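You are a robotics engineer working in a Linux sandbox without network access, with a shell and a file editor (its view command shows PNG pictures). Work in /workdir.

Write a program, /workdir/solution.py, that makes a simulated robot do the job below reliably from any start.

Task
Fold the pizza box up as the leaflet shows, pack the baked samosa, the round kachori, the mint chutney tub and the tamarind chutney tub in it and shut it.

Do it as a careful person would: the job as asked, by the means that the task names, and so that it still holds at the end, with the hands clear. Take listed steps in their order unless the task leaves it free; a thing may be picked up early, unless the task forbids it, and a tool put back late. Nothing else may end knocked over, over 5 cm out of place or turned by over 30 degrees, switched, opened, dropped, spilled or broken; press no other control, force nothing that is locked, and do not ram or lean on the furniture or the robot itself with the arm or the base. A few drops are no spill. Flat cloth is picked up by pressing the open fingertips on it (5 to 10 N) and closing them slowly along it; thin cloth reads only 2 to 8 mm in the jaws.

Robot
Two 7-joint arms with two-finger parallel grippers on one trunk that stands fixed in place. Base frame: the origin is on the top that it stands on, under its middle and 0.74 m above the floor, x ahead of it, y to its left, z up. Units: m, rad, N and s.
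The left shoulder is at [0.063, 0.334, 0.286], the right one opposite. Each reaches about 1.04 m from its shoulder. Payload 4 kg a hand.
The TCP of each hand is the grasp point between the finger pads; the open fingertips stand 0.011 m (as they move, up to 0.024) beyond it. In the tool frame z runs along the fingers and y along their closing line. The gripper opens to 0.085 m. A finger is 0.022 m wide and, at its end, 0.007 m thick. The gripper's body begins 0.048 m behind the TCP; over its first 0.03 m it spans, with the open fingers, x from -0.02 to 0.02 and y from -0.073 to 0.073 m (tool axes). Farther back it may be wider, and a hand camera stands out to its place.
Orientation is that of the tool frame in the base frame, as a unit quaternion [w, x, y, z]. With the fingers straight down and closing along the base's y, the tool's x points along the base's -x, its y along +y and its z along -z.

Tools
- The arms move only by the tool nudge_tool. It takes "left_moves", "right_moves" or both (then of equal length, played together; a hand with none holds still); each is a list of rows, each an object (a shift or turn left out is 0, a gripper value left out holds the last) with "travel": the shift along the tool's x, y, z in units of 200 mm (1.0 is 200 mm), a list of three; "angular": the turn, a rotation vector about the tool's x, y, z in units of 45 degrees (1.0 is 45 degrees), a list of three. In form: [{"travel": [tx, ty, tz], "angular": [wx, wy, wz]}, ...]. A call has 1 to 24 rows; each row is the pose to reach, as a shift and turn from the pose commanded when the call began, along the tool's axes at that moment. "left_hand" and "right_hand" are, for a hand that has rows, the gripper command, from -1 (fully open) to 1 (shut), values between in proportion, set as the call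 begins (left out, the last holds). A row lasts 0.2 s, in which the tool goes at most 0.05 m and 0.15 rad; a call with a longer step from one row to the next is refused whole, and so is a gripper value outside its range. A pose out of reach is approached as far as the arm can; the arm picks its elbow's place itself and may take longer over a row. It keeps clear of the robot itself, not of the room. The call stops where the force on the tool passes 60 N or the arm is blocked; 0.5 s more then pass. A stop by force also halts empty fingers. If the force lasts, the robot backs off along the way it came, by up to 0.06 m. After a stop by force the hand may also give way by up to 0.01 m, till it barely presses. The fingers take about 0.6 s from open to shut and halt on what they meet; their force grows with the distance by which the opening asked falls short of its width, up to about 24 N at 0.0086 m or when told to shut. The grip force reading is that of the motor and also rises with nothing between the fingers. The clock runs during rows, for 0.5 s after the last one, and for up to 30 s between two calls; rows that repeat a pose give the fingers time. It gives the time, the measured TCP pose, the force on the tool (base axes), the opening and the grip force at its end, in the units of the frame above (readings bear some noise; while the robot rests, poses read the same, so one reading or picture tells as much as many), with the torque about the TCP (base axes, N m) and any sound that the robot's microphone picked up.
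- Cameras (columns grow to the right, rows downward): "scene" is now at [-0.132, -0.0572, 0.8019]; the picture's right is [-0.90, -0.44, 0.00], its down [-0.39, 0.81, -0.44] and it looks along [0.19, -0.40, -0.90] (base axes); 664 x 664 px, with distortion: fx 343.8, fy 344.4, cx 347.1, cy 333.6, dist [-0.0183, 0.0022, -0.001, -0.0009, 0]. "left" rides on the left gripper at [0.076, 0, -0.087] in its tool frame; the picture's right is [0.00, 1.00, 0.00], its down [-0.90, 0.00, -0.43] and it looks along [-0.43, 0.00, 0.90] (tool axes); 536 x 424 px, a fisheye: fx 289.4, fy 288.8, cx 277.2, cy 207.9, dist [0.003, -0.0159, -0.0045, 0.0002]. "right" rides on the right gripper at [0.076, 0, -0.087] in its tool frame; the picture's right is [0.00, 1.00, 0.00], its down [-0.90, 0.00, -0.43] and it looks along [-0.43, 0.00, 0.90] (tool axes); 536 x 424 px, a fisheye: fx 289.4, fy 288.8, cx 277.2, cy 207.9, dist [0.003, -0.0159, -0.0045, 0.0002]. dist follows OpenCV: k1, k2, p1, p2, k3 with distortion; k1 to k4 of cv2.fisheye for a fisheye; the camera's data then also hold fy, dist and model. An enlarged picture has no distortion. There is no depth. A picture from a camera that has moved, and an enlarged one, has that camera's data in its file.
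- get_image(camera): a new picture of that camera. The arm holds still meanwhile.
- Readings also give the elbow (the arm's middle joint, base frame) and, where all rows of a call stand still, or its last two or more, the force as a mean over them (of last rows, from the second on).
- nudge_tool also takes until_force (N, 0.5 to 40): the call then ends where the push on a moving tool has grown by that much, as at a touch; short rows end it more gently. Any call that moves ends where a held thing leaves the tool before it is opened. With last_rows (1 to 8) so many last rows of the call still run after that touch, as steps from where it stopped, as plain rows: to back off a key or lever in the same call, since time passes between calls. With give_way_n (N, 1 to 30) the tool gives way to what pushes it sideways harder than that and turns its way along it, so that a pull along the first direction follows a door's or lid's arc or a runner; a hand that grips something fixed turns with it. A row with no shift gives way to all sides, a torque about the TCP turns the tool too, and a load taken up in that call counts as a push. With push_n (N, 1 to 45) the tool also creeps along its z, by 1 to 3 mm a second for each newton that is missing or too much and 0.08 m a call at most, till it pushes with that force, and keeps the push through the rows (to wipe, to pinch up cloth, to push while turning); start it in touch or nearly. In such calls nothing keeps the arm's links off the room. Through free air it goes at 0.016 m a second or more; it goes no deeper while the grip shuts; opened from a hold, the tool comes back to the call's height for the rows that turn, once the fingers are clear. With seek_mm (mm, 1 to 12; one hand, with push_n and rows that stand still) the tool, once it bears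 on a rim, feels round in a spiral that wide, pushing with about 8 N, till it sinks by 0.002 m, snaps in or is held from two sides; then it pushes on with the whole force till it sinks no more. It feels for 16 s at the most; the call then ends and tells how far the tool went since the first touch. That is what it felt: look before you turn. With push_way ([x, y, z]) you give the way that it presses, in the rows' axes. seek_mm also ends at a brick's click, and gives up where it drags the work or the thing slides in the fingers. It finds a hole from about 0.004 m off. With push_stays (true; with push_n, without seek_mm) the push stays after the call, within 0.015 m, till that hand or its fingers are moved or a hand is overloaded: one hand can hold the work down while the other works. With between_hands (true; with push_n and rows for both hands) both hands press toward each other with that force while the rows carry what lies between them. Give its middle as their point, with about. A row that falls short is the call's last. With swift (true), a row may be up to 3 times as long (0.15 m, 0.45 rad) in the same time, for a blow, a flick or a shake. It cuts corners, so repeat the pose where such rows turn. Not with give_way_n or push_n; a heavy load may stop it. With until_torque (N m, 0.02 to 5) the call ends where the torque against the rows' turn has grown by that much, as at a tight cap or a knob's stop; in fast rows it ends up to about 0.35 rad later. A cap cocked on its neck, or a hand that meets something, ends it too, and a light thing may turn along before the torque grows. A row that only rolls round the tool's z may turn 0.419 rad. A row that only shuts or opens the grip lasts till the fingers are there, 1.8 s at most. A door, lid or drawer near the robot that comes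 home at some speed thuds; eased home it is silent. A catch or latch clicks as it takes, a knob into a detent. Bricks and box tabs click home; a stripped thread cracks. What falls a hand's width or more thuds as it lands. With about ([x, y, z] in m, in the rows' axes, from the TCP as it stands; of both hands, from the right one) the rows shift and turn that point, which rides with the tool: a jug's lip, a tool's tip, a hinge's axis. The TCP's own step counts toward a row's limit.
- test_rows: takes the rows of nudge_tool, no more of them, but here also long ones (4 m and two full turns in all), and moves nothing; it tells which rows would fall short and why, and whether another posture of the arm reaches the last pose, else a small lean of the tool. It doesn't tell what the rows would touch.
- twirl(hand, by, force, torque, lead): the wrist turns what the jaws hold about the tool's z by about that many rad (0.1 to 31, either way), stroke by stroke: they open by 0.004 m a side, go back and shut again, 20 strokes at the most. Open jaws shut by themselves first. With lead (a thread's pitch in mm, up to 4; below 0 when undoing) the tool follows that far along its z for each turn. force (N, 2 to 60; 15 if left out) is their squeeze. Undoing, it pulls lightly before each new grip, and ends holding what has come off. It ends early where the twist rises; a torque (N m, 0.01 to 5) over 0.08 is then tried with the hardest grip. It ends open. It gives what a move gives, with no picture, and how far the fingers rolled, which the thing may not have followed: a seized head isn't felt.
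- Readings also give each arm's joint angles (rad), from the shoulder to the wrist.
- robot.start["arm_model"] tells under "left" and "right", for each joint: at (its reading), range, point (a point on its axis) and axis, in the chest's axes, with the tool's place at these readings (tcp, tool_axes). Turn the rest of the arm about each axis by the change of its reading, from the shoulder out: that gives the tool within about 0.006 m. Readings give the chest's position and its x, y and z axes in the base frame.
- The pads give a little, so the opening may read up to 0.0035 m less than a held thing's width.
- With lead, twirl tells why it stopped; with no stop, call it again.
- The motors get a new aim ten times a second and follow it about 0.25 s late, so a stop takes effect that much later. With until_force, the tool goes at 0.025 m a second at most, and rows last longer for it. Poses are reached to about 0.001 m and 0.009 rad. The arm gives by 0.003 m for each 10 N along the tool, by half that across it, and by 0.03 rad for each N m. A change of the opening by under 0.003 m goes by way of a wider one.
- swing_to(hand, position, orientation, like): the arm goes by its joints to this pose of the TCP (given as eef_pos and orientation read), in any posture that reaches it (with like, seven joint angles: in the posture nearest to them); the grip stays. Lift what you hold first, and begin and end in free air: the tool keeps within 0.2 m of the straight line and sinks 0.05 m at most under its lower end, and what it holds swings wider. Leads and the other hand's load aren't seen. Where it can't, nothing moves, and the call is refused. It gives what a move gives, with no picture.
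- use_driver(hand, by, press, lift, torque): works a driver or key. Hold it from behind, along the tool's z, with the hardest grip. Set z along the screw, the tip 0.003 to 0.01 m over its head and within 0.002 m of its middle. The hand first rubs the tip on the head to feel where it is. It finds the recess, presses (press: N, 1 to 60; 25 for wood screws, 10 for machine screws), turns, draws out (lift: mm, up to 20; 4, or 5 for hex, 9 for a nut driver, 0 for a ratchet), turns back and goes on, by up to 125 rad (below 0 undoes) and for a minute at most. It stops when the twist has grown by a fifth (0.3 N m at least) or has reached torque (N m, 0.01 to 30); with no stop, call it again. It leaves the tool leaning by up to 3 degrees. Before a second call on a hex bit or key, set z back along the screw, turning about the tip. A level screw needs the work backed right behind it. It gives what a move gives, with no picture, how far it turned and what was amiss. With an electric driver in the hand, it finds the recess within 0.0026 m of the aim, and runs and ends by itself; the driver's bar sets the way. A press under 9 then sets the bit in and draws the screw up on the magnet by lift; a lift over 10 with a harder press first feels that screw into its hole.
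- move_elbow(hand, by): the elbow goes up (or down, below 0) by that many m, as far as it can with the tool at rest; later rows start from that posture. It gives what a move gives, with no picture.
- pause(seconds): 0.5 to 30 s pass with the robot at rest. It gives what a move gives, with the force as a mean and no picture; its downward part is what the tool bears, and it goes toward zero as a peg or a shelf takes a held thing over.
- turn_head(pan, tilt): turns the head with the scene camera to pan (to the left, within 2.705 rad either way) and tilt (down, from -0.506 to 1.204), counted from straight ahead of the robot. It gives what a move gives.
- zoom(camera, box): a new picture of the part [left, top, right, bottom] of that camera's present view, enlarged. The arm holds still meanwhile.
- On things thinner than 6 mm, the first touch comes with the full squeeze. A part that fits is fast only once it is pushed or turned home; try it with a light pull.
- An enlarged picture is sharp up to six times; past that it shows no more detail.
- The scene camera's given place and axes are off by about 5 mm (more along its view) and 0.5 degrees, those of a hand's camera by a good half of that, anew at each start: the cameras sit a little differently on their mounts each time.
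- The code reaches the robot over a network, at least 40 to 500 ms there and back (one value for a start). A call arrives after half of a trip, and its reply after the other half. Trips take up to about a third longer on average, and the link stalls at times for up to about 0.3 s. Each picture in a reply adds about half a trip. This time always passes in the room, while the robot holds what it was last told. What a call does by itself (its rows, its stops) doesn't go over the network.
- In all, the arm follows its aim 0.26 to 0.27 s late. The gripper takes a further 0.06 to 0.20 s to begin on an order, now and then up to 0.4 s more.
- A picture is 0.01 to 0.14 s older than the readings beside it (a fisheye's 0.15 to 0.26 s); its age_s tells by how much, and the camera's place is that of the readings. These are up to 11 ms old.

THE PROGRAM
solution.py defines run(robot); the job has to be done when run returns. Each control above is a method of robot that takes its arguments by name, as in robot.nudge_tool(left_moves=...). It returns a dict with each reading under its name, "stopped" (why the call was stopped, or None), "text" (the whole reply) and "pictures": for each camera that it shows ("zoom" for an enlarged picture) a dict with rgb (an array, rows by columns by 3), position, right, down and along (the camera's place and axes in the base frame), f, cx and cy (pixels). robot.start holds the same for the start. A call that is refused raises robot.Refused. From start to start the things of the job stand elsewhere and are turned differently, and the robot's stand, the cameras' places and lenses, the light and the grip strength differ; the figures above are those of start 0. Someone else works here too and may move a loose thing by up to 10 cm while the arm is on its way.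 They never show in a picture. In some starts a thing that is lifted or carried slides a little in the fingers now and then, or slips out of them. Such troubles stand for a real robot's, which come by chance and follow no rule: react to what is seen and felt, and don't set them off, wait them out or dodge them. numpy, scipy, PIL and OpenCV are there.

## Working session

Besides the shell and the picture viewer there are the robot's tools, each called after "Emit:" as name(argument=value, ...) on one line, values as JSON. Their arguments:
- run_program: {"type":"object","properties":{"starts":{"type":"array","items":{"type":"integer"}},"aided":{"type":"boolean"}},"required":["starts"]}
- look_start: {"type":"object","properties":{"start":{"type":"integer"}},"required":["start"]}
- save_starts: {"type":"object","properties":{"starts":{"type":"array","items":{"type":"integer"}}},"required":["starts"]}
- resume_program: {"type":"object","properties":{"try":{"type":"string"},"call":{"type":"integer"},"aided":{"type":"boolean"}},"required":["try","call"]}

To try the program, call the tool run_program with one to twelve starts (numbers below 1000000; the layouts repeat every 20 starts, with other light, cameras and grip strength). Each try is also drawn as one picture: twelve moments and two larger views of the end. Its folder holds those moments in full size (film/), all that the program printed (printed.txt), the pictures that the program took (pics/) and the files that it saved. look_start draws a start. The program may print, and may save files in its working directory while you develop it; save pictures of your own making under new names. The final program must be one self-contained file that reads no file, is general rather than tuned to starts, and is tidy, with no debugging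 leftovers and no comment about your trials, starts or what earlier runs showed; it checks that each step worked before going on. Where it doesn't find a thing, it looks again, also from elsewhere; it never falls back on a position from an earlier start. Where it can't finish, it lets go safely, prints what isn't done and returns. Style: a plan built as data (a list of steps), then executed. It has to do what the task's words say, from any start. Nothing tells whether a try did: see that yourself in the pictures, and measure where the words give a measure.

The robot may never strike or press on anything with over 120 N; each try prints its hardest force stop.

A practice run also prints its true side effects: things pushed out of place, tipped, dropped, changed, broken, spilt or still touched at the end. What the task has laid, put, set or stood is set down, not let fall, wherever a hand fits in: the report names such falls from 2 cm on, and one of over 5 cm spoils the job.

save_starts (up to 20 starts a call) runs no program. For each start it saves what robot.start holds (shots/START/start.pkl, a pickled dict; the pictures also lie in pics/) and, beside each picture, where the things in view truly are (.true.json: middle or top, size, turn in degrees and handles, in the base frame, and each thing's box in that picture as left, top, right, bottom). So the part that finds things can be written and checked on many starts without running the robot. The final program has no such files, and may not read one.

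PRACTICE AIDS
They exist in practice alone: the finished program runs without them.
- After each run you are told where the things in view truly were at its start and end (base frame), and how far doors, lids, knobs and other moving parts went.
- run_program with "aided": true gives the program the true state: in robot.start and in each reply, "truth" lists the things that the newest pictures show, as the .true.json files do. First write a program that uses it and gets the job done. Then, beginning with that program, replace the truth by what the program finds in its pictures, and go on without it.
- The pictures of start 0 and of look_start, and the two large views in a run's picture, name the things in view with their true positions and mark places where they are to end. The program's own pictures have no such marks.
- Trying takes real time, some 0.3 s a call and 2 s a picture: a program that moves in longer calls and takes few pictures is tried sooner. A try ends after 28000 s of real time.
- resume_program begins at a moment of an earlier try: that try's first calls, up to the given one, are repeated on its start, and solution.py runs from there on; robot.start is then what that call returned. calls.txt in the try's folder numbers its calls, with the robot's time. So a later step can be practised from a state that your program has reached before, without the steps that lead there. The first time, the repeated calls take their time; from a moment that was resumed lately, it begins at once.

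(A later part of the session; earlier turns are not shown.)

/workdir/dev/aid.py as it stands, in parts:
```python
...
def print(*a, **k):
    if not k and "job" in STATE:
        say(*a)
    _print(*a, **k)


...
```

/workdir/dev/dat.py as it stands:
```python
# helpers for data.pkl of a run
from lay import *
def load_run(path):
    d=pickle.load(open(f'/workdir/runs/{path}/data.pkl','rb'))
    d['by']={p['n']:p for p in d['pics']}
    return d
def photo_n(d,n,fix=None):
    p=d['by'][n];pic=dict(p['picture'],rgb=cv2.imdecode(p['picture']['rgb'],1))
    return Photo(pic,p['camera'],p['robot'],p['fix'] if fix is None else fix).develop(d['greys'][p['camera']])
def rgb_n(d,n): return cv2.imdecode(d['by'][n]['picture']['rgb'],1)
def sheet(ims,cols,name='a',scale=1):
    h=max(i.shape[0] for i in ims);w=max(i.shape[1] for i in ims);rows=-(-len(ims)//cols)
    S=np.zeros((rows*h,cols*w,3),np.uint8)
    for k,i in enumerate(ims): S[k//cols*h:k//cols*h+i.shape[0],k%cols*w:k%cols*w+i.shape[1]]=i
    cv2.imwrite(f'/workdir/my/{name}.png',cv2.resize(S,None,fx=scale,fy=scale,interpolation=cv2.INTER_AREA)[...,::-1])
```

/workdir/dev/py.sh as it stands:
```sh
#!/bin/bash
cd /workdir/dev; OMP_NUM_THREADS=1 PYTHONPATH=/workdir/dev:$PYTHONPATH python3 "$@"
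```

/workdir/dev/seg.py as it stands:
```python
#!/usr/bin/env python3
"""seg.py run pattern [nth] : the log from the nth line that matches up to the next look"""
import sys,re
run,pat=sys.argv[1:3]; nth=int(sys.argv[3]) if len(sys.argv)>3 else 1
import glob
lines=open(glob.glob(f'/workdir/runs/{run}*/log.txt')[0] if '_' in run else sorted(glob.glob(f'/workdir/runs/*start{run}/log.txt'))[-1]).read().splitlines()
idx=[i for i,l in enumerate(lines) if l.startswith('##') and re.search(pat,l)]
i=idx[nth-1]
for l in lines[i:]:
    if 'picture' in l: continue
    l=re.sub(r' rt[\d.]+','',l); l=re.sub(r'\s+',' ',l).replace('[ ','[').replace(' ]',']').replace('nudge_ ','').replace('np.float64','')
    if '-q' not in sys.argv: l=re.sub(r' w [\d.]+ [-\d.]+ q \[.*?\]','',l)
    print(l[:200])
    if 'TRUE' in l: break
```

View /workdir/my/a.png

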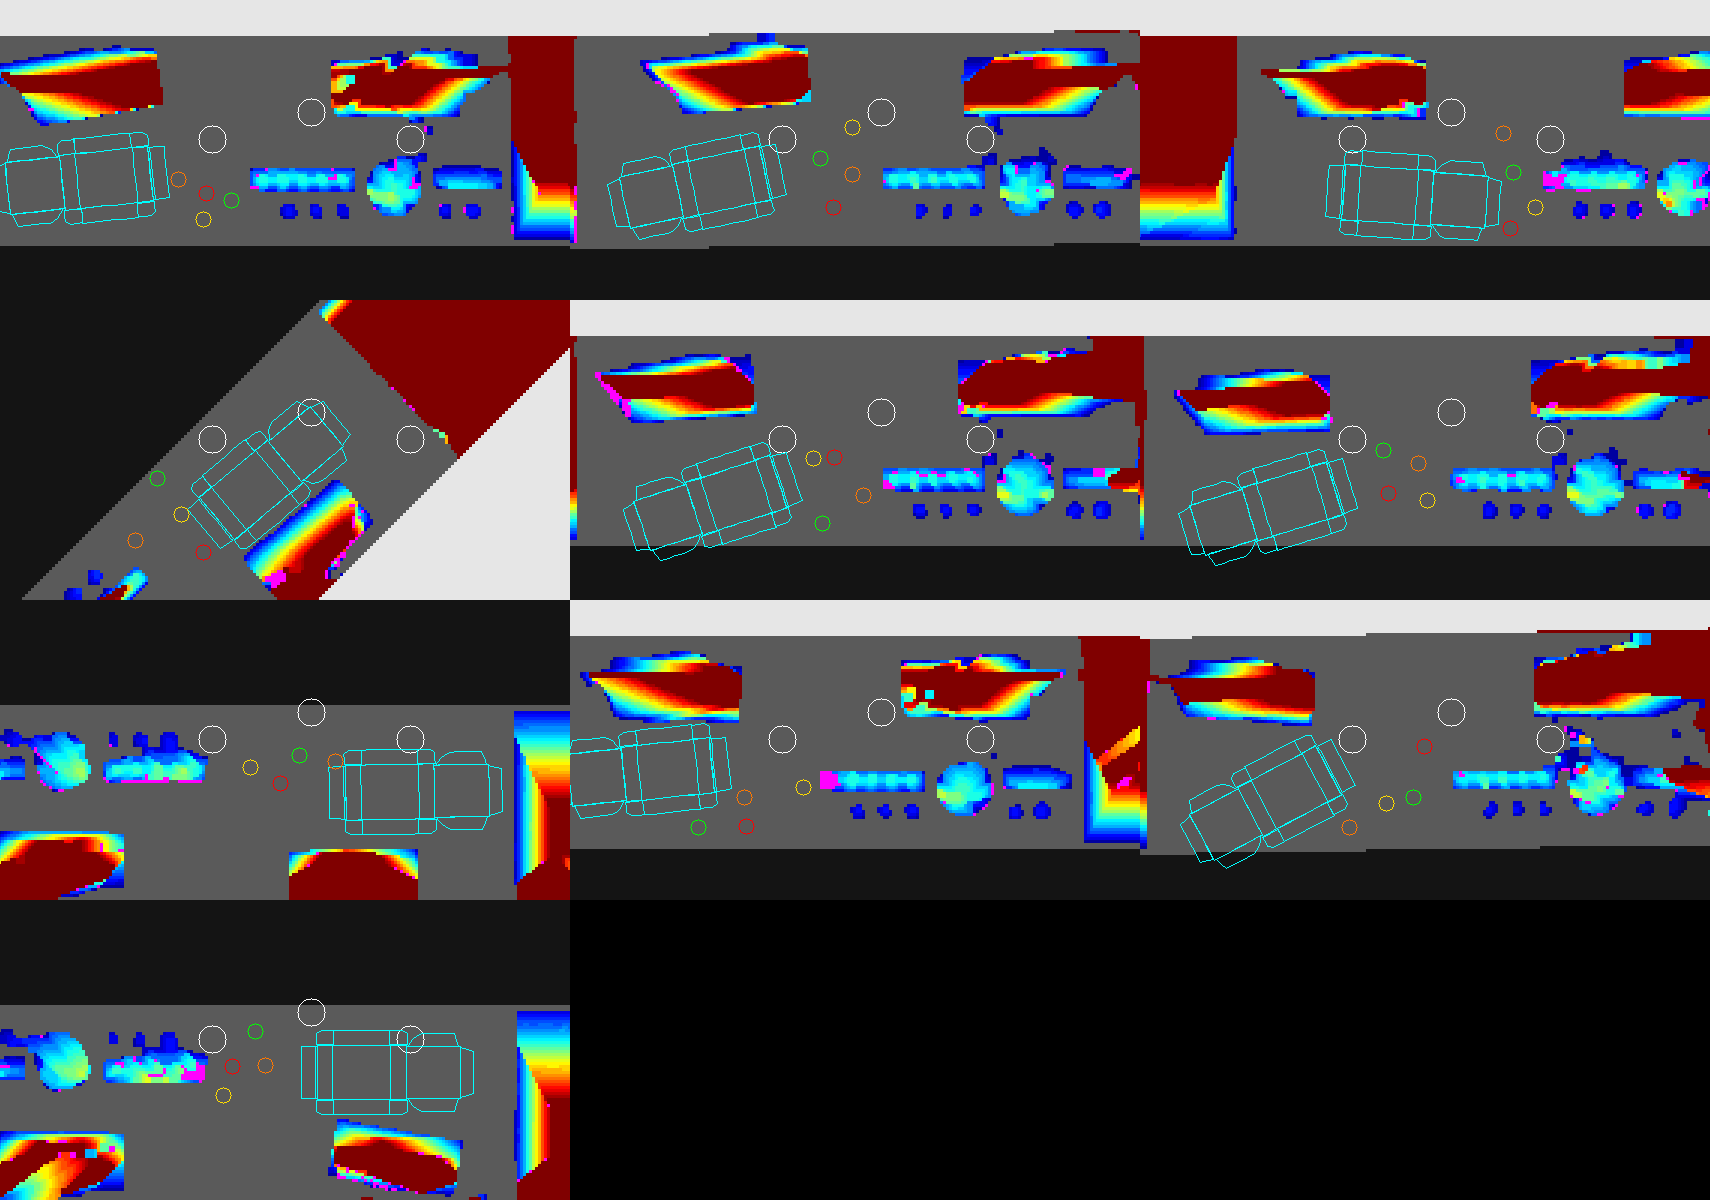

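```bash
cd /workdir/dev; ./seg.py 045_start126 "fold front wall" 1 -q | cut -c1-170; echo; ./seg.py 045_start131 "fold front wall" 1 | cut -c1-150
```

```text
## [523s] fold front wall worker right (0, 0, 0, 1, 1) 0.045 holder ((0, 0.05), 30, 27) 0.035 cpu 0.4
527.1 l n8 tip [-8.9 44.8 82.7] F [-0.5 -0.3 0.3] O [0.2 -0.4 0.1] w 0.0 17.0 q [1.11 1.05 0.33 0.93 -0.59 0.8 0.61] 
528.1 move_e l n0 0.014513752265762172 tip [-8.7 44.9 83.4] F [0.1 -0.2 0.4] O [0.7 1.8 0.6] w 0.0 17.3 q [1.1 1.05 0.33 0.93 -0.59 0.8 0.61] 
530.5 l n7 tip [-9.7 41.9 7.8] F [3.1 1.9 11.8] O [-0.1 -0.3 0.1] w 0.0 11.3 q [1.09 1.15 0.29 0.97 -0.65 0.65 0.7] 
535.0 r n15 tip [0.2 -223. 99.1] F [0.2 0.7 0.6] O [2. 1.2 11.6] w 0.0 17.4 q [0. 1.07 0.43 0.72 -0.38 1.41 0.04] 
536.2 move_e r n0 0.016120382344597 tip [0.2 -222.9 99.3] F [-0.1 0.2 0.1] O [1.8 2.7 11.4] w 0.0 16.7 q [-0.01 1.06 0.4 0.72 -0.35 1.4 0.03] 
537.5 l n3 tip [-9.9 41.8 7.7] F [2.4 5.1 25.8] O [0.4 -0.7 -0.2] w 0.0 11.2 q [1.08 1.14 0.26 1. -0.66 0.62 0.73] 
538.4 l n1 tip [-9.8 41.7 7.7] F [-1.3 4.7 26.6] O [-0.2 -0. -0.2] w 0.0 10.9 q [1.08 1.13 0.25 1.01 -0.66 0.6 0.74] 
540.5 r n7 tip [1.3 -221.1 0.] F [-0.3 0.9 4.4] O [-2. 5.5 27.2] w 0.0 16.8 q [0. 1.16 0.37 0.84 -0.37 1.19 0.06] 
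542.2 r n5 tip [0.8 -214.1 2.3] F [1. -16.3 0.9] O [0.3 6.4 26.8] w 0.0 10.6 q [0.02 1.11 0.37 0.95 -0.37 1.11 0.08] 
545.5 r n13 tip [0.9 -216.4 -0.1] F [-0.1 2.4 4.5] O [-0.2 6.7 28.] w 0.0 17.2 q [0. 1.14 0.36 0.87 -0.36 1.18 0.06] 
548.0 r n9 tip [-0.1 -149.2 89.9] F [-0.3 -1.8 0.8] O [-1.2 7.1 28.] w 0.0 10.9 q [0.06 0.87 0.37 1.18 -0.31 1.15 0.08] 
552.1 r n17 tip [0.1 -52.8 11.2] F [0.2 3.5 1.6] O [-0.5 6.4 27.1] w 0.0 11.2 q [0.11 0.81 0.34 1.64 -0.35 0.77 0.15] 
555.0 r n7 tip [0.7 -61.4 108.6] F [-0.3 0.2 0.3] O [-0.1 6. 27.8] w 0.0 16.4 q [0.14 0.67 0.38 1.53 -0.28 1. 0.09] 
558.3 r n13 tip [0.3 -161.6 66.5] F [-0.7 -0.4 0.2] O [-0.7 6.1 27.] w 0.055 0.0 q [0.2 1. 0.72 1.16 -0.63 1.2 -1.32] 
562.0 r n15 tip [0.5 -94.3 7.1] F [0.5 2. 1.2] O [0.1 5.6 29.1] w 0.0561 1.7 q [0.28 0.96 0.69 1.49 -0.7 0.95 -1.19] 
563.5 r n1 tip [0.5 -84.1 4.9] F [0.5 -3.4 -0.2] O [-1.3 6.1 27.2] w 0.0289 3.4 q [0.29 0.94 0.69 1.54 -0.7 0.92 -1.18] 
565.0 r n1 tip [0.5 -93.7 4.6] F [0.8 -8. -0.3] O [-0.8 5.6 28.4] w 0.0091 17.3 q [0.28 0.95 0.69 1.51 -0.7 0.93 -1.19] 
565.9 r n1 tip [0.6 -93.8 4.6] F [-0. -5. 0.6] O [-1.1 5.1 28.1] w 0.0091 17.0 q [0.28 0.95 0.68 1.51 -0.7 0.93 -1.19] 
567.3 r n1 tip [0.9 -90.1 8.7] F [-0.7 2. -1.] O [-1. 5.6 28.] w 0.0307 1.7 q [0.28 0.95 0.69 1.5 -0.69 0.96 -1.19] 
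568.6 r n3 tip [0.8 -91.3 69.3] F [0.9 0.1 0.5] O [-0.7 4.5 27.6] w 0.0307 0.0 q [0.3 0.86 0.73 1.46 -0.62 1.07 -1.24] 
570.7 r n7 tip [0.7 -92.5 53.9] F [-0.3 -1.1 11.3] O [-1.5 4.3 26.6] w 0.0004 5.4 q [0.3 0.87 0.72 1.48 -0.64 1.02 -1.23] 
571.6 r n1 tip [0.8 -92.4 54.5] F [0.2 -0.5 0.7] O [0.9 0.6 2.4] w 0.0 15.4 q [0.3 0.87 0.72 1.48 -0.63 1.03 -1.23] stopped in row 1 (right hand): the held thing left the
 stopped in row 1 (right hand): the held thing left the tool; the commanded pose is now the measured one
## [572s] STOP nudge_tool right stopped in row 1 (right hand): the held thing left the tool; the commanded pose is now the
572.7 r n2 tip [0.6 -92.7 54.1] F [1. 3.2 15.8] O [1.1 -0.4 3.] w 0.0 15.6 q [0.29 0.87 0.72 1.48 -0.64 1.02 -1.23] 
573.6 r n1 tip [0.7 -92.7 54.] F [0.5 -0.2 20.6] O [-0.8 0.2 1.5] w 0.0 15.8 q [0.3 0.87 0.72 1.49 -0.64 1.01 -1.23] 
574.8 pause r n0 tip [0.6 -92.9 54.] F [1. -0.9 21.2] O [-0.5 0.1 2.6] w 0.0 14.9 q [0.3 0.87 0.72 1.49 -0.64 1.01 -1.23] 
576.1 r n3 tip [0.1 -92.7 120.5] F [0.2 -0.3 0.3] O [0.4 -0. 2.5] w 0.0 15.0 q [0.31 0.78 0.76 1.41 -0.56 1.17 -1.29] 
577.6 r n3 tip [-0.2 -163.9 65.5] F [-0.7 -0.2 0.] O [-0.7 1.4 3.1] w 0.0554 0.1 q [0.19 1. 0.7 1.14 -0.62 1.21 -1.32] 
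582.1 r n15 tip [0. -97.5 9.6] F [-0.2 -0.4 -0.3] O [0.1 0.2 3.] w 0.0556 0.4 q [0.27 0.96 0.68 1.48 -0.68 0.95 -1.2] 
583.5 r n1 tip [-1.1 -86.2 12.8] F [-0.1 -2.9 1.9] O [0.3 1.3 4.] w 0.0511 12.1 q [0.28 0.93 0.68 1.53 -0.68 0.92 -1.19] 
585.2 r n1 tip [0.1 -92.7 11.4] F [-0.7 -0.3 -0.6] O [0.2 1. 4.7] w 0.0506 10.7 q [0.27 0.94 0.68 1.5 -0.68 0.94 -1.2] 
586.1 r n1 tip [0.6 -95.7 11.4] F [-1.5 0.1 -0.3] O [1.2 1.2 5.1] w 0.0506 10.3 q [0.27 0.95 0.68 1.49 -0.68 0.95 -1.2] 
587.0 r n1 tip [-0.2 -98.6 11.7] F [0.4 1.3 -0.5] O [-0.1 0.1 4.1] w 0.0508 10.0 q [0.26 0.95 0.68 1.48 -0.67 0.96 -1.21] 
587.9 r n1 tip [0.2 -101.5 11.9] F [-0.6 1.2 0.] O [0.6 -0.5 3.6] w 0.0501 9.9 q [0.26 0.96 0.68 1.46 -0.67 0.97 -1.21] 
588.9 r n1 tip [0.5 -104.2 11.6] F [-0.7 2.1 -1.] O [-0.2 -1.7 3.5] w 0.0496 9.8 q [0.26 0.96 0.68 1.45 -0.67 0.97 -1.22] 
589.8 r n1 tip [0.2 -104.5 11.6] F [-0.7 1.5 -0.2] O [0.4 -0.4 3.4] w 0.0496 9.8 q [0.26 0.96 0.68 1.45 -0.67 0.97 -1.22] 
590.7 r n1 tip [0.3 -104.1 13.9] F [0.3 1.6 -1.6] O [0.3 -1.2 4.2] w 0.0496 10.4 q [0.26 0.96 0.68 1.45 -0.67 0.98 -1.22] 
592.0 r n3 tip [-0. -105.6 47.9] F [1. -1.1 0.5] O [-0.1 1.1 0.6] w 0.0309 0.4 q [0.27 0.9 0.7 1.43 -0.63 1.03 -1.24] stopped in row 3 (right hand): the held thing left t
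 stopped in row 3 (right hand): the held thing left the tool; the commanded pose is now the measured one
## [592s] STOP nudge_tool right stopped in row 3 (right hand): the held thing left the tool; the commanded pose is now the
593.7 r n1 tip [0.4 -103.3 68.9] F [-0.8 0.4 0.] O [-0.2 -0. 0.2] w 0.03 0.1 q [0.28 0.87 0.72 1.42 -0.61 1.08 -1.26] 
595.8 r n7 tip [0.1 -101.6 48.7] F [0.1 0.2 1.3] O [-0.4 -0.5 0.8] w 0.0028 16.5 q [0.27 0.89 0.7 1.44 -0.62 1.03 -1.25] 
597.1 r n3 tip [-0.9 -98.6 113.9] F [-1.6 5.4 -7.4] O [0.5 -3.8 12.9] w 0.0036 16.5 q [0.28 0.81 0.74 1.37 -0.55 1.19 -1.3] 
598.4 r n3 tip [-0.6 -164.1 66.7] F [-0.6 -0.2 0.7] O [-0.1 -0.1 0.1] w 0.0553 0.2 q [0.19 1. 0.71 1.14 -0.62 1.21 -1.32] 
602.2 r n15 tip [-0.1 -97.2 9.1] F [0.5 0.1 4.3] O [0.3 -0.1 -0.2] w 0.0574 1.3 q [0.26 0.95 0.66 1.48 -0.67 0.94 -1.21] 
603.6 r n1 tip [-1.1 -84.7 7.5] F [-0.7 -1.3 5.2] O [-0.3 0.4 -0.9] w 0.0284 0.8 q [0.27 0.92 0.66 1.54 -0.67 0.91 -1.19] 
604.5 r n1 tip [-0. -90.6 8.] F [-0.4 1.1 6.5] O [-0.3 -0.5 0.1] w 0.0 11.5 q [0.27 0.94 0.66 1.5 -0.66 0.94 -1.21] 
605.4 r n1 tip [-0. -90.7 7.9] F [0.1 0.8 6.6] O [1. 0.6 -0.6] w 0.0 10.5 q [0.27 0.94 0.66 1.51 -0.66 0.93 -1.21] 
606.3 r n1 tip [-0.1 -90.3 10.] F [0.2 -1.2 2.9] O [-0.7 0.9 0.1] w 0.0299 0.1 q [0.27 0.93 0.66 1.51 -0.66 0.93 -1.21] 
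607.6 r n3 tip [0.4 -89.7 68.7] F [-0.3 0.7 -0.5] O [0.8 0.2 -1.] w 0.0299 0.1 q [0.29 0.84 0.71 1.48 -0.6 1.04 -1.26] 
610.5 r n7 tip [-0.4 -87.8 48.6] F [0.2 0. -0.5] O [-0.2 1. 0.] w 0.0002 17.2 q [0.28 0.87 0.69 1.5 -0.61 1. -1.24] 
612.6 r n3 tip [-0.6 -89.8 119.6] F [0.1 0. -0.3] O [-0.9 0.4 0.6] w 0.0002 17.0 q [0.31 0.78 0.76 1.42 -0.56 1.16 -1.29] 
614.6 r n6 tip [-80.2 -18. 250.1] F [0.4 0.2 0.3] O [-0.1 0.1 0.3] w 0.0002 17.0 q [-0.1 0.72 0.67 1.12 -0.56 1.83 -1.12] 
616.1 move_e r n0 0.026453449234043462 tip [-80. -18.3 249.6] F [-0. 0.2 -0.4] O [0. 0.3 -0.4] w 0.0002 17.0 q [-0.22 0.68 0.42 1.11 -0.44 1.78 -1.22] 
618.0 l n6 tip [-15.9 42.7 114.8] F [0. -0.2 -0.8] O [0.8 -0.1 0.4] w 0.0 17.7 q [1.1 1.01 0.31 0.92 -0.57 0.8 0.61] 
620.3 l n7 tip [78.1 139.7 278.1] F [-0.9 0.3 -0.1] O [-0.2 0.1 -0.3] w 0.0 17.0 q [1.25 0.55 0.36 1.26 -0.27 0.91 0.94] 
## [620s] look agree 0.96 cpu 0.4 pics 54 (0.445,-0.350,77) fw=24 wt=39 iw=61 rs=90 rfe=90 rbe=76 ls=90 lfe=90 lbe=74
 TRUE off [-1. 2.3] 0.0 tilt 0 fw=14 wt=30 iw=74 rs=89 rfe=82 rbe=80 ls=89 lfe=82 lbe=76 bs:6mm

## [541s] fold front wall worker right (0, -12, 0, 1, -1) 0.041 holder ((0, 0.05), 150, 27) 0.037 cpu 0.5
543.8 r n7 tip [31. -169.8 316.3] F [0.9 -0.3 -1.] O [0.4 0.3 0.7] 
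547.6 l n16 tip [34. 81.9 276.6] F [0.3 0.7 0.3] O [-0.2 -0.1 0.5] 
551.4 l n16 tip [7.4 46.9 82.7] F [-0.5 0.6 -1.2] O [0.3 -0.8 -0.2] 
553.4 l n7 tip [7.6 45.9 7.3] F [1.9 7.4 24.6] O [0.4 -0.5 -0.1] 
556.8 r n14 tip [5.3 -206.7 355.8] F [0.2 -0.6 -0.1] O [2.2 6.4 24.4] 
560.2 r n14 tip [-7.8 -224.8 102.7] F [-0.2 -0.4 0.1] O [1.8 5.6 24.7] 
562.1 move_e r n0 0.05502939676118234 tip [-7.6 -225. 103.] F [0.6 -0.4 0.2] O [1.9 6.5 24.1] 
562.9 l n1 tip [7.3 44.8 7.3] F [-0.3 4.8 32.2] O [0.5 -0. -0.1] 
564.9 r n7 tip [-7.3 -223.6 0.6] F [-0.9 -0.4 1.7] O [-1. 3.7 32.3] 
566.5 r n5 tip [-6.5 -213.5 0.6] F [-1.7 -12.3 2.8] O [0.2 4.5 32.2] 
569.9 r n14 tip [-6.9 -218.2 0.7] F [-1.1 -0.4 5.8] O [0.9 4.6 31.3] 
572.3 r n9 tip [-6.8 -153.6 92.6] F [-0.8 -3.5 3.4] O [0.5 5.6 31.6] 
576.2 r n17 tip [-7.6 -55.8 14.1] F [-0.2 2.3 3.9] O [1.2 4.2 32.2] 
578.2 r n7 tip [-7.8 -62.4 113.9] F [0.4 0. 0.4] O [0.3 3.8 31.3] 
581.4 r n13 tip [-10.7 -164.6 69.9] F [-0.1 0.8 0.5] O [-0.5 3.6 31.2] 
585.0 r n15 tip [-11.5 -96.9 12.9] F [0.4 1.1 3.5] O [-1. 4.6 32.] 
586.3 r n1 tip [-11.4 -84.4 10.1] F [-0. 2.9 1.3] O [0.5 4.2 32.] 
587.7 r n1 tip [-11.6 -93.2 11.2] F [-0.6 -0.4 4.5] O [0.2 2.8 31.2] 
588.6 r n1 tip [-11.6 -93.2 11.2] F [-1.4 0.2 4.3] O [0.9 3. 31.3] 
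589.9 r n1 tip [-10.3 -93.4 13.4] F [1. -0.3 1.1] O [0.5 2.2 30.9] 
591.0 r n3 tip [-10.6 -93.1 73.9] F [0. -0.3 -0.8] O [1.2 2.1 30.9] 
593.0 r n7 tip [-11.1 -91.4 56.3] F [-1.7 2.2 11.3] O [-0.4 3.2 30.] 
 heard: click, click
593.8 r n1 tip [-11. -91.2 56.] F [-0.4 -0.5 17.3] O [1.2 2.8 30.8] 
594.9 pause r n0 tip [-11. -91.2 55.9] F [-1.2 -0. 18.] O [0.9 1.4 30.7] 
596.0 r n3 tip [-10.9 -93.6 123.7] F [-0.5 0.8 0.1] O [0.6 2. 31.1] 
597.9 r n6 tip [0.5 -52.1 252.3] F [0.5 0.5 0.1] O [1.2 2. 31.2] 
599.5 l n5 tip [6.7 46.2 83.4] F [0.2 0.4 0.4] O [0.6 0.1 -0.7] 
602.1 l n9 tip [-1.4 118.4 268.8] F [-0.2 -0.1 0.4] O [-0. 0.3 0.] 
## [602s] look agree 0.97 cpu 0.4 pics 59 (0.286,-0.189,40) fw=90 wt=90 iw=90 rs=90 rfe=90 rbe=82 ls=90 lfe=90 lbe=78
 TRUE off [-0.1 1.3] 0.1 tilt 0 fw=90 wt=83 iw=96 rs=90 rfe=90 rbe=80 ls=90 lfe=90 lbe=80 bs:6mm mct:7mm
```

```bash
cd /workdir/dev; cat > /tmp/v.py <<'E'
from dat import *
d=load_run('045_start126')
t=d['by'][54]['truth']
print(t['pizza box wall top']); print(t['pizza box inner wall']); print(t['pizza box front wall'])
sheet([rgb_n(d,n) for n in (50,51,52,53,54,56)],3)
E
./py.sh /tmp/v.py; ls ../runs/045_start126/film; for s in 120 121 123 128 130 134 137 138; do ./seg.py 045_start$s "fold front wall" 1 -q | sed 's/ q \[.*\]//; s/ O \[[^]]*\]//' | awk 'NR==1{print} /n17|n16|n18/{if(!f&&NR>8){f=1}} f{print}' | head -14 | cut -c1-110; done
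```

```text
{'name': 'pizza box wall top', 'centre': [0.588, -0.384, 0.017], 'moves': 'turns', 'axis': [-0.23, -0.97, 0.0], 'pivot': [0.585, -0.384, 0.014], 'now': 30.5, 'shut_open': [90.0, 0.0]}
{'name': 'pizza box inner wall', 'centre': [0.578, -0.382, 0.041], 'handles': [[0.57, -0.38, 0.056]], 'moves': 'turns', 'axis': [-0.23, -0.97, 0.0], 'pivot': [0.59, -0.385, 0.019], 'now': 74.1, 'shut_open': [90.0, 0.0]}
{'name': 'pizza box front wall', 'centre': [0.561, -0.378, 0.008], 'moves': 'turns', 'axis': [-0.23, -0.97, 0.0], 'pivot': [0.537, -0.372, 0.002], 'now': 14.5, 'shut_open': [90.0, 0.0]}
00_0s.png
01_17s.png
02_39s.png
03_77s.png
04_128s.png
05_179s.png
06_254s.png
07_318s.png
08_448s.png
09_558s.png
10_727s.png
11_808s.png
## [603s] fold front wall worker left (0, -12, 0, 1, 1) 0.036 holder ((-0.04, 0.05), 90, 27) 0.010 cpu 0.4
634.0 l n17 tip [-7.7 -53.9 19.] F [-1.1 2.8 2.7] w 0.0003 15.7 
 stops so far: 1
636.0 l n7 tip [-9.5 -63.6 114.] F [-0.1 0.7 -1.1] w 0.0003 15.5 
 stops so far: 1
639.4 l n13 tip [-10.4 -164.1 70.8] F [0.1 0.8 -0.8] w 0.0552 0.1 
 stops so far: 1
643.1 l n15 tip [-10.8 -95.7 16.1] F [-1.4 2. 3.3] w 0.0561 2.1 
 stops so far: 1
644.5 l n1 tip [-11.7 -84. 12.1] F [0.5 -0.7 2.2] w 0.0282 2.6 
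 stops so far: 1
645.9 l n1 tip [-11.2 -90.7 12.8] F [2.9 1.7 3.7] w 0.0159 20.1 
 stops so far: 1
646.8 l n1 tip [-11.2 -93.9 12.8] F [-0.3 2.9 2.2] w 0.0093 20.8 
## [433s] fold front wall worker left (0, 0, 0, 1, 1) 0.043 holder ((0, 0.05), 150, 27) 0.023 cpu 0.5
466.6 l n17 tip [-0.9 -54.6 16.] F [0.6 2. 4.2] w 0.0 34.1 
469.1 l n7 tip [0.7 -64.2 112.3] F [-0.4 -0.3 -0.1] w 0.0 32.8 
472.7 l n13 tip [0.8 -164.4 69.7] F [0.6 -0.4 0.1] w 0.0555 0.1 
476.7 l n15 tip [0.4 -97.9 12.8] F [-1. 2.6 3.3] w 0.0562 1.9 
478.4 l n1 tip [0.3 -85.5 9.4] F [0.4 -0.1 2.8] w 0.0276 2.2 
480.1 l n1 tip [0.5 -94.6 10.] F [1.8 -2.8 6.3] w 0.0092 24.7 
481.3 l n1 tip [0.5 -94.6 9.9] F [2.1 -0.6 4.6] w 0.0092 24.9 
483.0 l n1 tip [-0.6 -94.9 12.9] F [0. 0. 0.1] w 0.0301 0.1 
484.5 l n3 tip [-0.4 -93.8 73.3] F [0.2 0. 0.] w 0.0301 0.2 
486.9 l n7 tip [0.1 -92.3 54.2] F [1. -0.8 7.8] w 0.0002 33.6 
 heard: click, click
488.3 l n2 tip [0.1 -92.2 53.7] F [0.3 0.8 18.] w 0.0002 34.1 
489.8 pause r n0 tip [7.5 45.6 7.1] F [-1.6 3.6 31.7] w 0.0001 33.9 
## [450s] fold front wall worker right (0, -12, 0, 1, -1) 0.039 holder ((0, 0.05), 30, 27) 0.037 cpu 0.4
482.1 r n17 tip [-7.1 -57.2 14.6] F [0.7 2.9 3.2] w 0.0 21.1 
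484.2 r n7 tip [-7.9 -63.1 113.8] F [0.2 0.1 -0.1] w 0.0 21.4 
487.6 r n13 tip [-10.2 -164.6 69.3] F [0.3 -0.5 0.4] w 0.0551 0.1 
491.3 r n15 tip [-11. -97. 12.4] F [1.4 3.3 2.4] w 0.0557 1.7 
492.8 r n1 tip [-11. -85.1 10.1] F [-0.1 0.9 -0.3] w 0.028 2.5 
494.6 r n1 tip [-10.9 -93.4 11.1] F [-1.4 -3.3 4.9] w 0.0138 21.2 
496.2 r n1 tip [-11. -95.8 11.] F [-0.4 0.1 2.5] w 0.0092 25.6 
497.1 r n1 tip [-11. -95.7 10.9] F [1.1 0.2 4.] w 0.0092 25.8 
498.6 r n1 tip [-10.7 -96. 14.1] F [-0.7 -1.7 -0.1] w 0.0304 0.1 
499.9 r n3 tip [-10.7 -96.3 73.7] F [0.1 -0.1 -0.4] w 0.0304 0.0 
502.1 r n7 tip [-11.1 -95. 56.4] F [-1.1 0.5 11.4] w 0.0 15.7 
 heard: click, click
503.0 r n1 tip [-11.1 -94.6 55.8] F [-1.6 0.6 19.] w 0.0 15.8 
## [549s] fold front wall worker left (0, -12, 0, 1, 1) 0.034 holder ((-0.04, 0.05), 90, 27) 0.010 cpu 0.4
589.1 l n17 tip [-7.6 -55. 17.9] F [-1.2 2.1 3.5] w 0.0 18.6 
591.4 l n7 tip [-8. -63.2 112.4] F [0.9 -0.5 -0.1] w 0.0 18.4 
595.2 l n13 tip [-11.2 -164.4 70.2] F [0.7 -0.1 -0.7] w 0.0551 0.0 
599.1 l n15 tip [-10.7 -96.2 14.9] F [-0.7 2. 3.3] w 0.056 1.3 
600.9 l n1 tip [-11.1 -83.9 11.7] F [0.3 2. 3.] w 0.0271 1.2 
602.5 l n1 tip [-11.4 -90.4 11.9] F [-0.9 2.3 2.4] w 0.0153 24.0 
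603.7 l n1 tip [-11.5 -93.1 11.7] F [-2.3 5.2 2.1] w 0.0092 24.9 
604.9 l n1 tip [-11.5 -93.3 11.7] F [0.9 2.5 3.8] w 0.0092 24.6 
606.6 l n1 tip [-11. -93.9 14.4] F [-0.5 -0. 0.3] w 0.0305 0.0 
608.2 l n3 tip [-11.2 -93.7 74.6] F [0.9 0.2 -0.8] w 0.0305 0.1 
610.5 l n7 tip [-11.5 -92.4 56.7] F [0.9 -1.3 5.6] w 0.0 15.1 
 heard: click, click
611.9 l n2 tip [-11.7 -92.7 56.2] F [-1.4 0.1 17.9] w 0.0 15.2 
## [393s] fold front wall worker left (0, 12, 0, 1, 1) 0.041 holder ((0.04, 0.05), 120, 15) 0.017 cpu 0.4
419.3 l n17 tip [9.2 -55.5 16.4] F [-0.4 2. 3.8] w 0.0002 26.0 
421.5 l n7 tip [5.1 -62. 113.1] F [-0. 0.3 0.2] w 0.0002 26.2 
424.9 l n13 tip [11.4 -163.3 71.4] F [-0.2 -0.6 -0.3] w 0.0553 0.0 
428.6 l n15 tip [9.7 -96.4 13.2] F [0.4 2.8 2.7] w 0.0554 2.0 
430.0 l n1 tip [10.2 -83.9 10.] F [-0.1 1.7 1.2] w 0.0273 1.4 
431.4 l n1 tip [10.7 -93.8 11.] F [0. -0.8 3.] w 0.0092 35.7 
432.2 l n1 tip [10.7 -93.8 11.] F [1.4 0.3 4.4] w 0.0092 35.8 
433.6 l n1 tip [11.4 -93.6 12.6] F [-0.2 -0.3 0.3] w 0.0299 0.2 
434.9 l n3 tip [11.5 -94. 74.3] F [0.1 0.1 -0.2] w 0.0299 0.2 
436.9 l n7 tip [10.5 -92.7 56.8] F [-1.3 -1.3 4.1] w 0.0 26.5 
 heard: click, click
438.0 l n2 tip [10.3 -92. 55.7] F [3.2 1.4 21.6] w 0.0 26.2 
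438.9 l n1 tip [10.2 -92.3 55.7] F [-0.5 -0.2 18.2] w 0.0 25.8 
## [673s] fold front wall worker left (0, -12, 0, 1, 1) 0.041 holder ((-0.04, 0.05), 90, 27) 0.009 cpu 0.4
701.0 l n17 tip [-8.4 -54.6 18.3] F [-0.6 1.9 2.7] w 0.0 29.5 
703.2 l n7 tip [-8.4 -63.3 113.9] F [0.3 -0.1 0.3] w 0.0 28.9 
706.7 l n13 tip [-11.6 -164.4 69.5] F [-0.4 -0.5 1.2] w 0.0554 0.1 
710.3 l n15 tip [-11.6 -96.3 14.6] F [-1. 1.6 3.5] w 0.0554 1.5 
711.7 l n1 tip [-11.2 -84.1 11.7] F [0.2 1.3 2.6] w 0.0277 1.5 
713.2 l n1 tip [-11.3 -93.9 12.2] F [3.4 -1.8 5.9] w 0.0092 41.3 
714.1 l n1 tip [-11.4 -93.9 12.2] F [2.4 0.2 6.9] w 0.0092 40.8 
715.4 l n1 tip [-11.9 -95. 13.9] F [-0.7 -0.2 -0.5] w 0.0299 0.1 
716.9 l n3 tip [-11.7 -94.3 73.9] F [0.5 -0.5 -0.2] w 0.0299 0.1 
718.9 l n7 tip [-12. -92.9 56.8] F [2.2 -1.6 4.1] w 0.0001 31.4 
 heard: click, click
720.0 l n2 tip [-11.8 -92.7 56.2] F [-2.2 0.4 19.4] w 0.0001 31.0 
721.1 pause r n0 tip [-38.8 38. 7.1] F [-0.4 1.8 34.] w 0.0001 31.2 
## [603s] fold front wall worker right (0, -12, 0, 1, -1) 0.041 holder ((0, 0.05), 150, 27) 0.037 cpu 0.4
631.7 r n17 tip [-7.6 -55.8 13.9] F [0.8 2.2 3.8] w 0.0002 26.5 
634.0 r n7 tip [-7.7 -62.9 112.2] F [0.1 0.7 -0.5] w 0.0002 26.5 
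637.5 r n13 tip [-11.8 -163.2 67.3] F [0.3 0.5 -1.2] w 0.056 0.1 
641.4 r n15 tip [-10.4 -96. 10.8] F [0. 2.1 1.8] w 0.0558 1.7 
643.0 r n1 tip [-10.9 -84.7 9.] F [0.8 -2.5 1.9] w 0.0283 2.7 
644.6 r n1 tip [-10.8 -93.2 9.8] F [-2.7 -4.2 3.6] w 0.0118 20.6 
645.7 r n1 tip [-10.8 -94.4 9.9] F [-0.4 -0.4 5.3] w 0.0093 25.8 
646.8 r n1 tip [-10.8 -94.4 9.9] F [-1.2 -0.8 4.5] w 0.0093 26.2 
648.3 r n1 tip [-10.1 -94. 12.8] F [-0.1 -0.5 0.3] w 0.0304 0.0 
649.8 r n3 tip [-10.2 -93.7 72.2] F [-0.4 -0.4 0.] w 0.0304 0.0 
652.1 r n7 tip [-9.7 -92.4 56.3] F [-1.9 2.3 14.9] w 0.0 22.7 
 heard: click, click
653.1 r n1 tip [-9.7 -92. 55.9] F [-0. -1. 17.4] w 0.0 22.5 
## [474s] fold front wall worker right (0, 0, 0, 1, 1) 0.043 holder ((0, 0.05), 150, 27) 0.035 cpu 0.6
510.7 r n17 tip [-2.2 -56.7 13.8] F [0.7 2.4 3.5] w 0.0003 14.9 
512.9 r n7 tip [-0.6 -62.2 111.2] F [0.7 0.1 -1.] w 0.0003 20.0 
516.3 r n13 tip [1. -162.8 69.4] F [1.2 -0.1 -0.4] w 0.0555 0.1 
520.0 r n15 tip [0.3 -97.2 11.4] F [-0.9 1.2 2.3] w 0.0564 1.4 
521.4 r n1 tip [0.5 -85.4 8.2] F [-0.1 0.3 -0.6] w 0.0285 2.4 
522.8 r n1 tip [0. -94.9 9.] F [1.7 -1.1 0.8] w 0.0087 24.0 
523.7 r n1 tip [0.1 -95. 9.] F [0.8 0.4 4.9] w 0.009 24.9 
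525.1 r n1 tip [0.4 -95.6 12.2] F [0.3 -1.1 0.3] w 0.0306 0.1 
526.4 r n3 tip [1. -96.9 71.] F [0. 0.1 0.5] w 0.0306 0.1 
528.5 r n7 tip [0.9 -94.6 54.4] F [-0.2 -0.1 8.6] w 0.0 18.4 
 heard: click, click
529.4 r n1 tip [1. -94.6 53.8] F [1.2 -0.3 18.7] w 0.0 14.6 
530.6 pause r n0 tip [1. -94.6 53.8] F [1.5 0.5 18.8] w 0.0 14.9 
```

View /workdir/my/a.png

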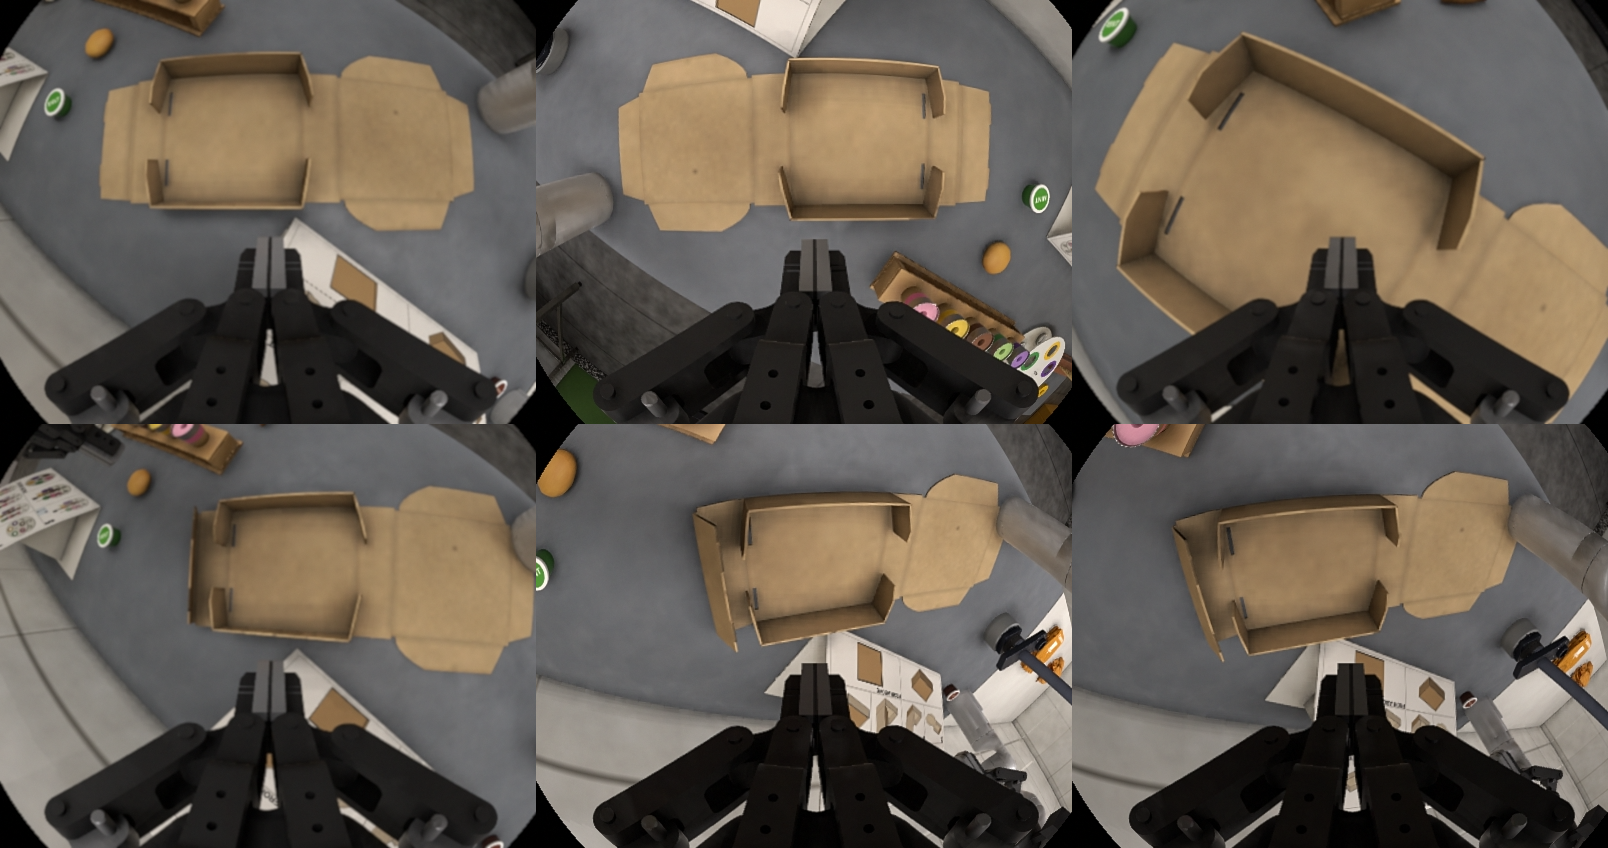

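```bash
cd /workdir/dev; sed -n 1,6p ../runs/045_start126/calls.txt | cut -c1-300; cat res.py; cat e30.py; for s in 128 134 137; do grep -n "slipped" ../runs/045_start$s/story.txt; done; ./seg.py 045_start128 "fold (left|right) side" 1 | head -14 | cut -c1-150;  ./seg.py 045_start128 "fold (left|right) side" 2 | head -16 | cut -c1-150
```

```text
1 1.9 s nudge_tool
2 3.2 s nudge_tool
3 4.9 s turn_head
4 5.1 s get_image
5 7.2 s turn_head
6 7.4 s get_image


def restore(robot, run, n, angles={}):
    """State of an earlier try just after its picture n."""
    d = pickle.load(open(f"/workdir/runs/{run}/data.pkl", "rb"))
    robot.start["arm_model"] = d["arm_model"]
    job = Job(robot)
    job.greys, job.fixes, job.calibrated = d["greys"], d["fixes"], True
    scene = job.scene
    scene.to_wall, scene.wall, scene.edge = d["counter"]
    scene.fill(d["heights"])
    scene.bare = (scene.inland(GROUND) > 0) & (d["heights"] == 0)
    look = [l for l in d["looks"] if l["n"] <= n][-1]
    scene.box = Box(*look["fit"]).folded(angles)
    truth = [p for p in d["pics"] if p["n"] <= n][-1]["truth"]
    TRUTH.update(truth)
    scene.snacks = {name: shift(*truth[name]["centre"][:2]) for name in SNACKS}
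    STATE["pics"] = n
    return job


def _run(robot):
    experiment(robot)


def experiment(robot):
    job = restore(robot, "043_start122", 47)
    job.fold(PLAN[6])
11:[167s] Setback: its edge slipped off the finger
22:[278s] Setback: its edge slipped off the finger
33:[345s] Setback: its edge slipped off the finger
13:[187s] Setback: its edge slipped off the finger
## [137s] fold left side worker left (0.06, -24, 0, 1) 0.018 holder (((0.04), 0.03), 180, 15) 0.028 cpu 0.4
141.0 r n7 tip [50.9 29.8 81.1] F [1. 0.6 0.2] O [-0.2 0.3 0.5] 
144.0 r n7 tip [50.6 29.9 4.8] F [1.7 -1.9 32.4] O [-0.2 0.3 0.1] 
147.9 l n14 tip [-140.6 -53.9 149.2] F [0.2 0.5 -0.3] O [2.7 -1.3 32.3] 
151.7 l n14 tip [-162.1 -53.2 85.] F [1. -1.1 -0.6] O [1.8 -1.5 32.2] 
153.1 move_e l n0 0.016453850975845 tip [-162.4 -52.9 85.4] F [-0.1 0. 0.2] O [2.2 -2.1 31.7] 
155.5 l n7 tip [-161.6 -53.7 1.9] F [0.5 -0.4 -0.3] O [2.6 -1.4 32.2] 
157.5 l n5 tip [-152.3 -53.8 1.9] F [-6.8 0.1 1.4] O [2.6 -1.4 32.3] 
158.9 l n2 tip [-151.8 -54.4 1.8] F [-11.1 0.4 0.4] O [2.1 -1.9 32.7] 
160.2 l n1 tip [-150.7 -55.1 1.8] F [-14.2 -2.3 0.8] O [4.9 0. 31.9] 
164.4 l n12 tip [-154.9 -53.1 1.8] F [-0.3 -1.4 3.2] O [7.3 1.2 32.3] 
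167.1 l n9 tip [-118.4 -53.6 33.5] F [0.4 -0.2 0.5] O [7. 0.8 32.7] 
## [167s] Setback: its edge slipped off the finger
168.9 l n4 tip [-119.1 -53.2 118.] F [0.2 0.8 -0.6] O [7.5 0.7 32.9] 
## [211s] fold left side worker right (0, 12, 0, 1) 0.041 holder (((0.04), 0), 270, 37) 0.035 cpu 0.5
218.1 l n17 tip [39.5 8.4 84.7] F [-0.2 0.8 0.5] O [0. 0.3 -0.2] 
221.3 l n7 tip [39.6 11.6 9.3] F [-0.9 -2.8 9.3] O [-0.4 0. 0.] 
224.2 r n10 tip [-162.7 -7.5 83.4] F [0.3 0.9 0.3] O [-0.6 -1.7 9.8] 
225.7 move_e r n0 0.01608626484963204 tip [-162.3 -7.2 83.] F [-0.4 0.3 0.3] O [-0.4 -2.6 8.8] 
227.2 l n3 tip [39.6 11.5 9.3] F [3.5 0.5 19.6] O [0.1 -0.4 0.1] 
228.4 l n1 tip [39.7 11.5 9.3] F [3.6 1.6 22.] O [-0.7 -0.9 0.2] 
230.7 r n7 tip [-161.8 -7.8 0.3] F [0.2 -0.2 0.2] O [4.5 2. 21.4] 
232.8 r n5 tip [-151.5 -7.6 1.1] F [-12.4 -1. 0.7] O [5. 2.2 20.5] 
233.9 r n1 tip [-149. -7. 1.4] F [-13.3 -0.4 0.5] O [5.3 0.8 20.2] 
235.1 r n1 tip [-147.5 -6.7 1.3] F [-13.8 -1.7 0.8] O [6.1 -0.6 21.6] 
238.5 r n12 tip [-152. -7.1 -1.5] F [-0.3 0.3 -0.2] O [6.7 -1.6 21.9] 
241.3 r n9 tip [-123.9 -7.5 36.3] F [-6. -1.2 2.8] O [7.4 -0.9 22.5] 
243.7 r n7 tip [-63.4 -6.3 24.7] F [-13.7 -4.3 23.3] O [6.9 -1.1 23.2] 
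245.0 r n2 tip [-63.7 -7.2 19.9] F [1.1 2.5 15.] O [7.4 -0.9 21.5] 
246.3 r n1 tip [-61.7 -7.1 15.2] F [0.9 0.8 17.1] O [7.3 -0.1 22.7] 
```

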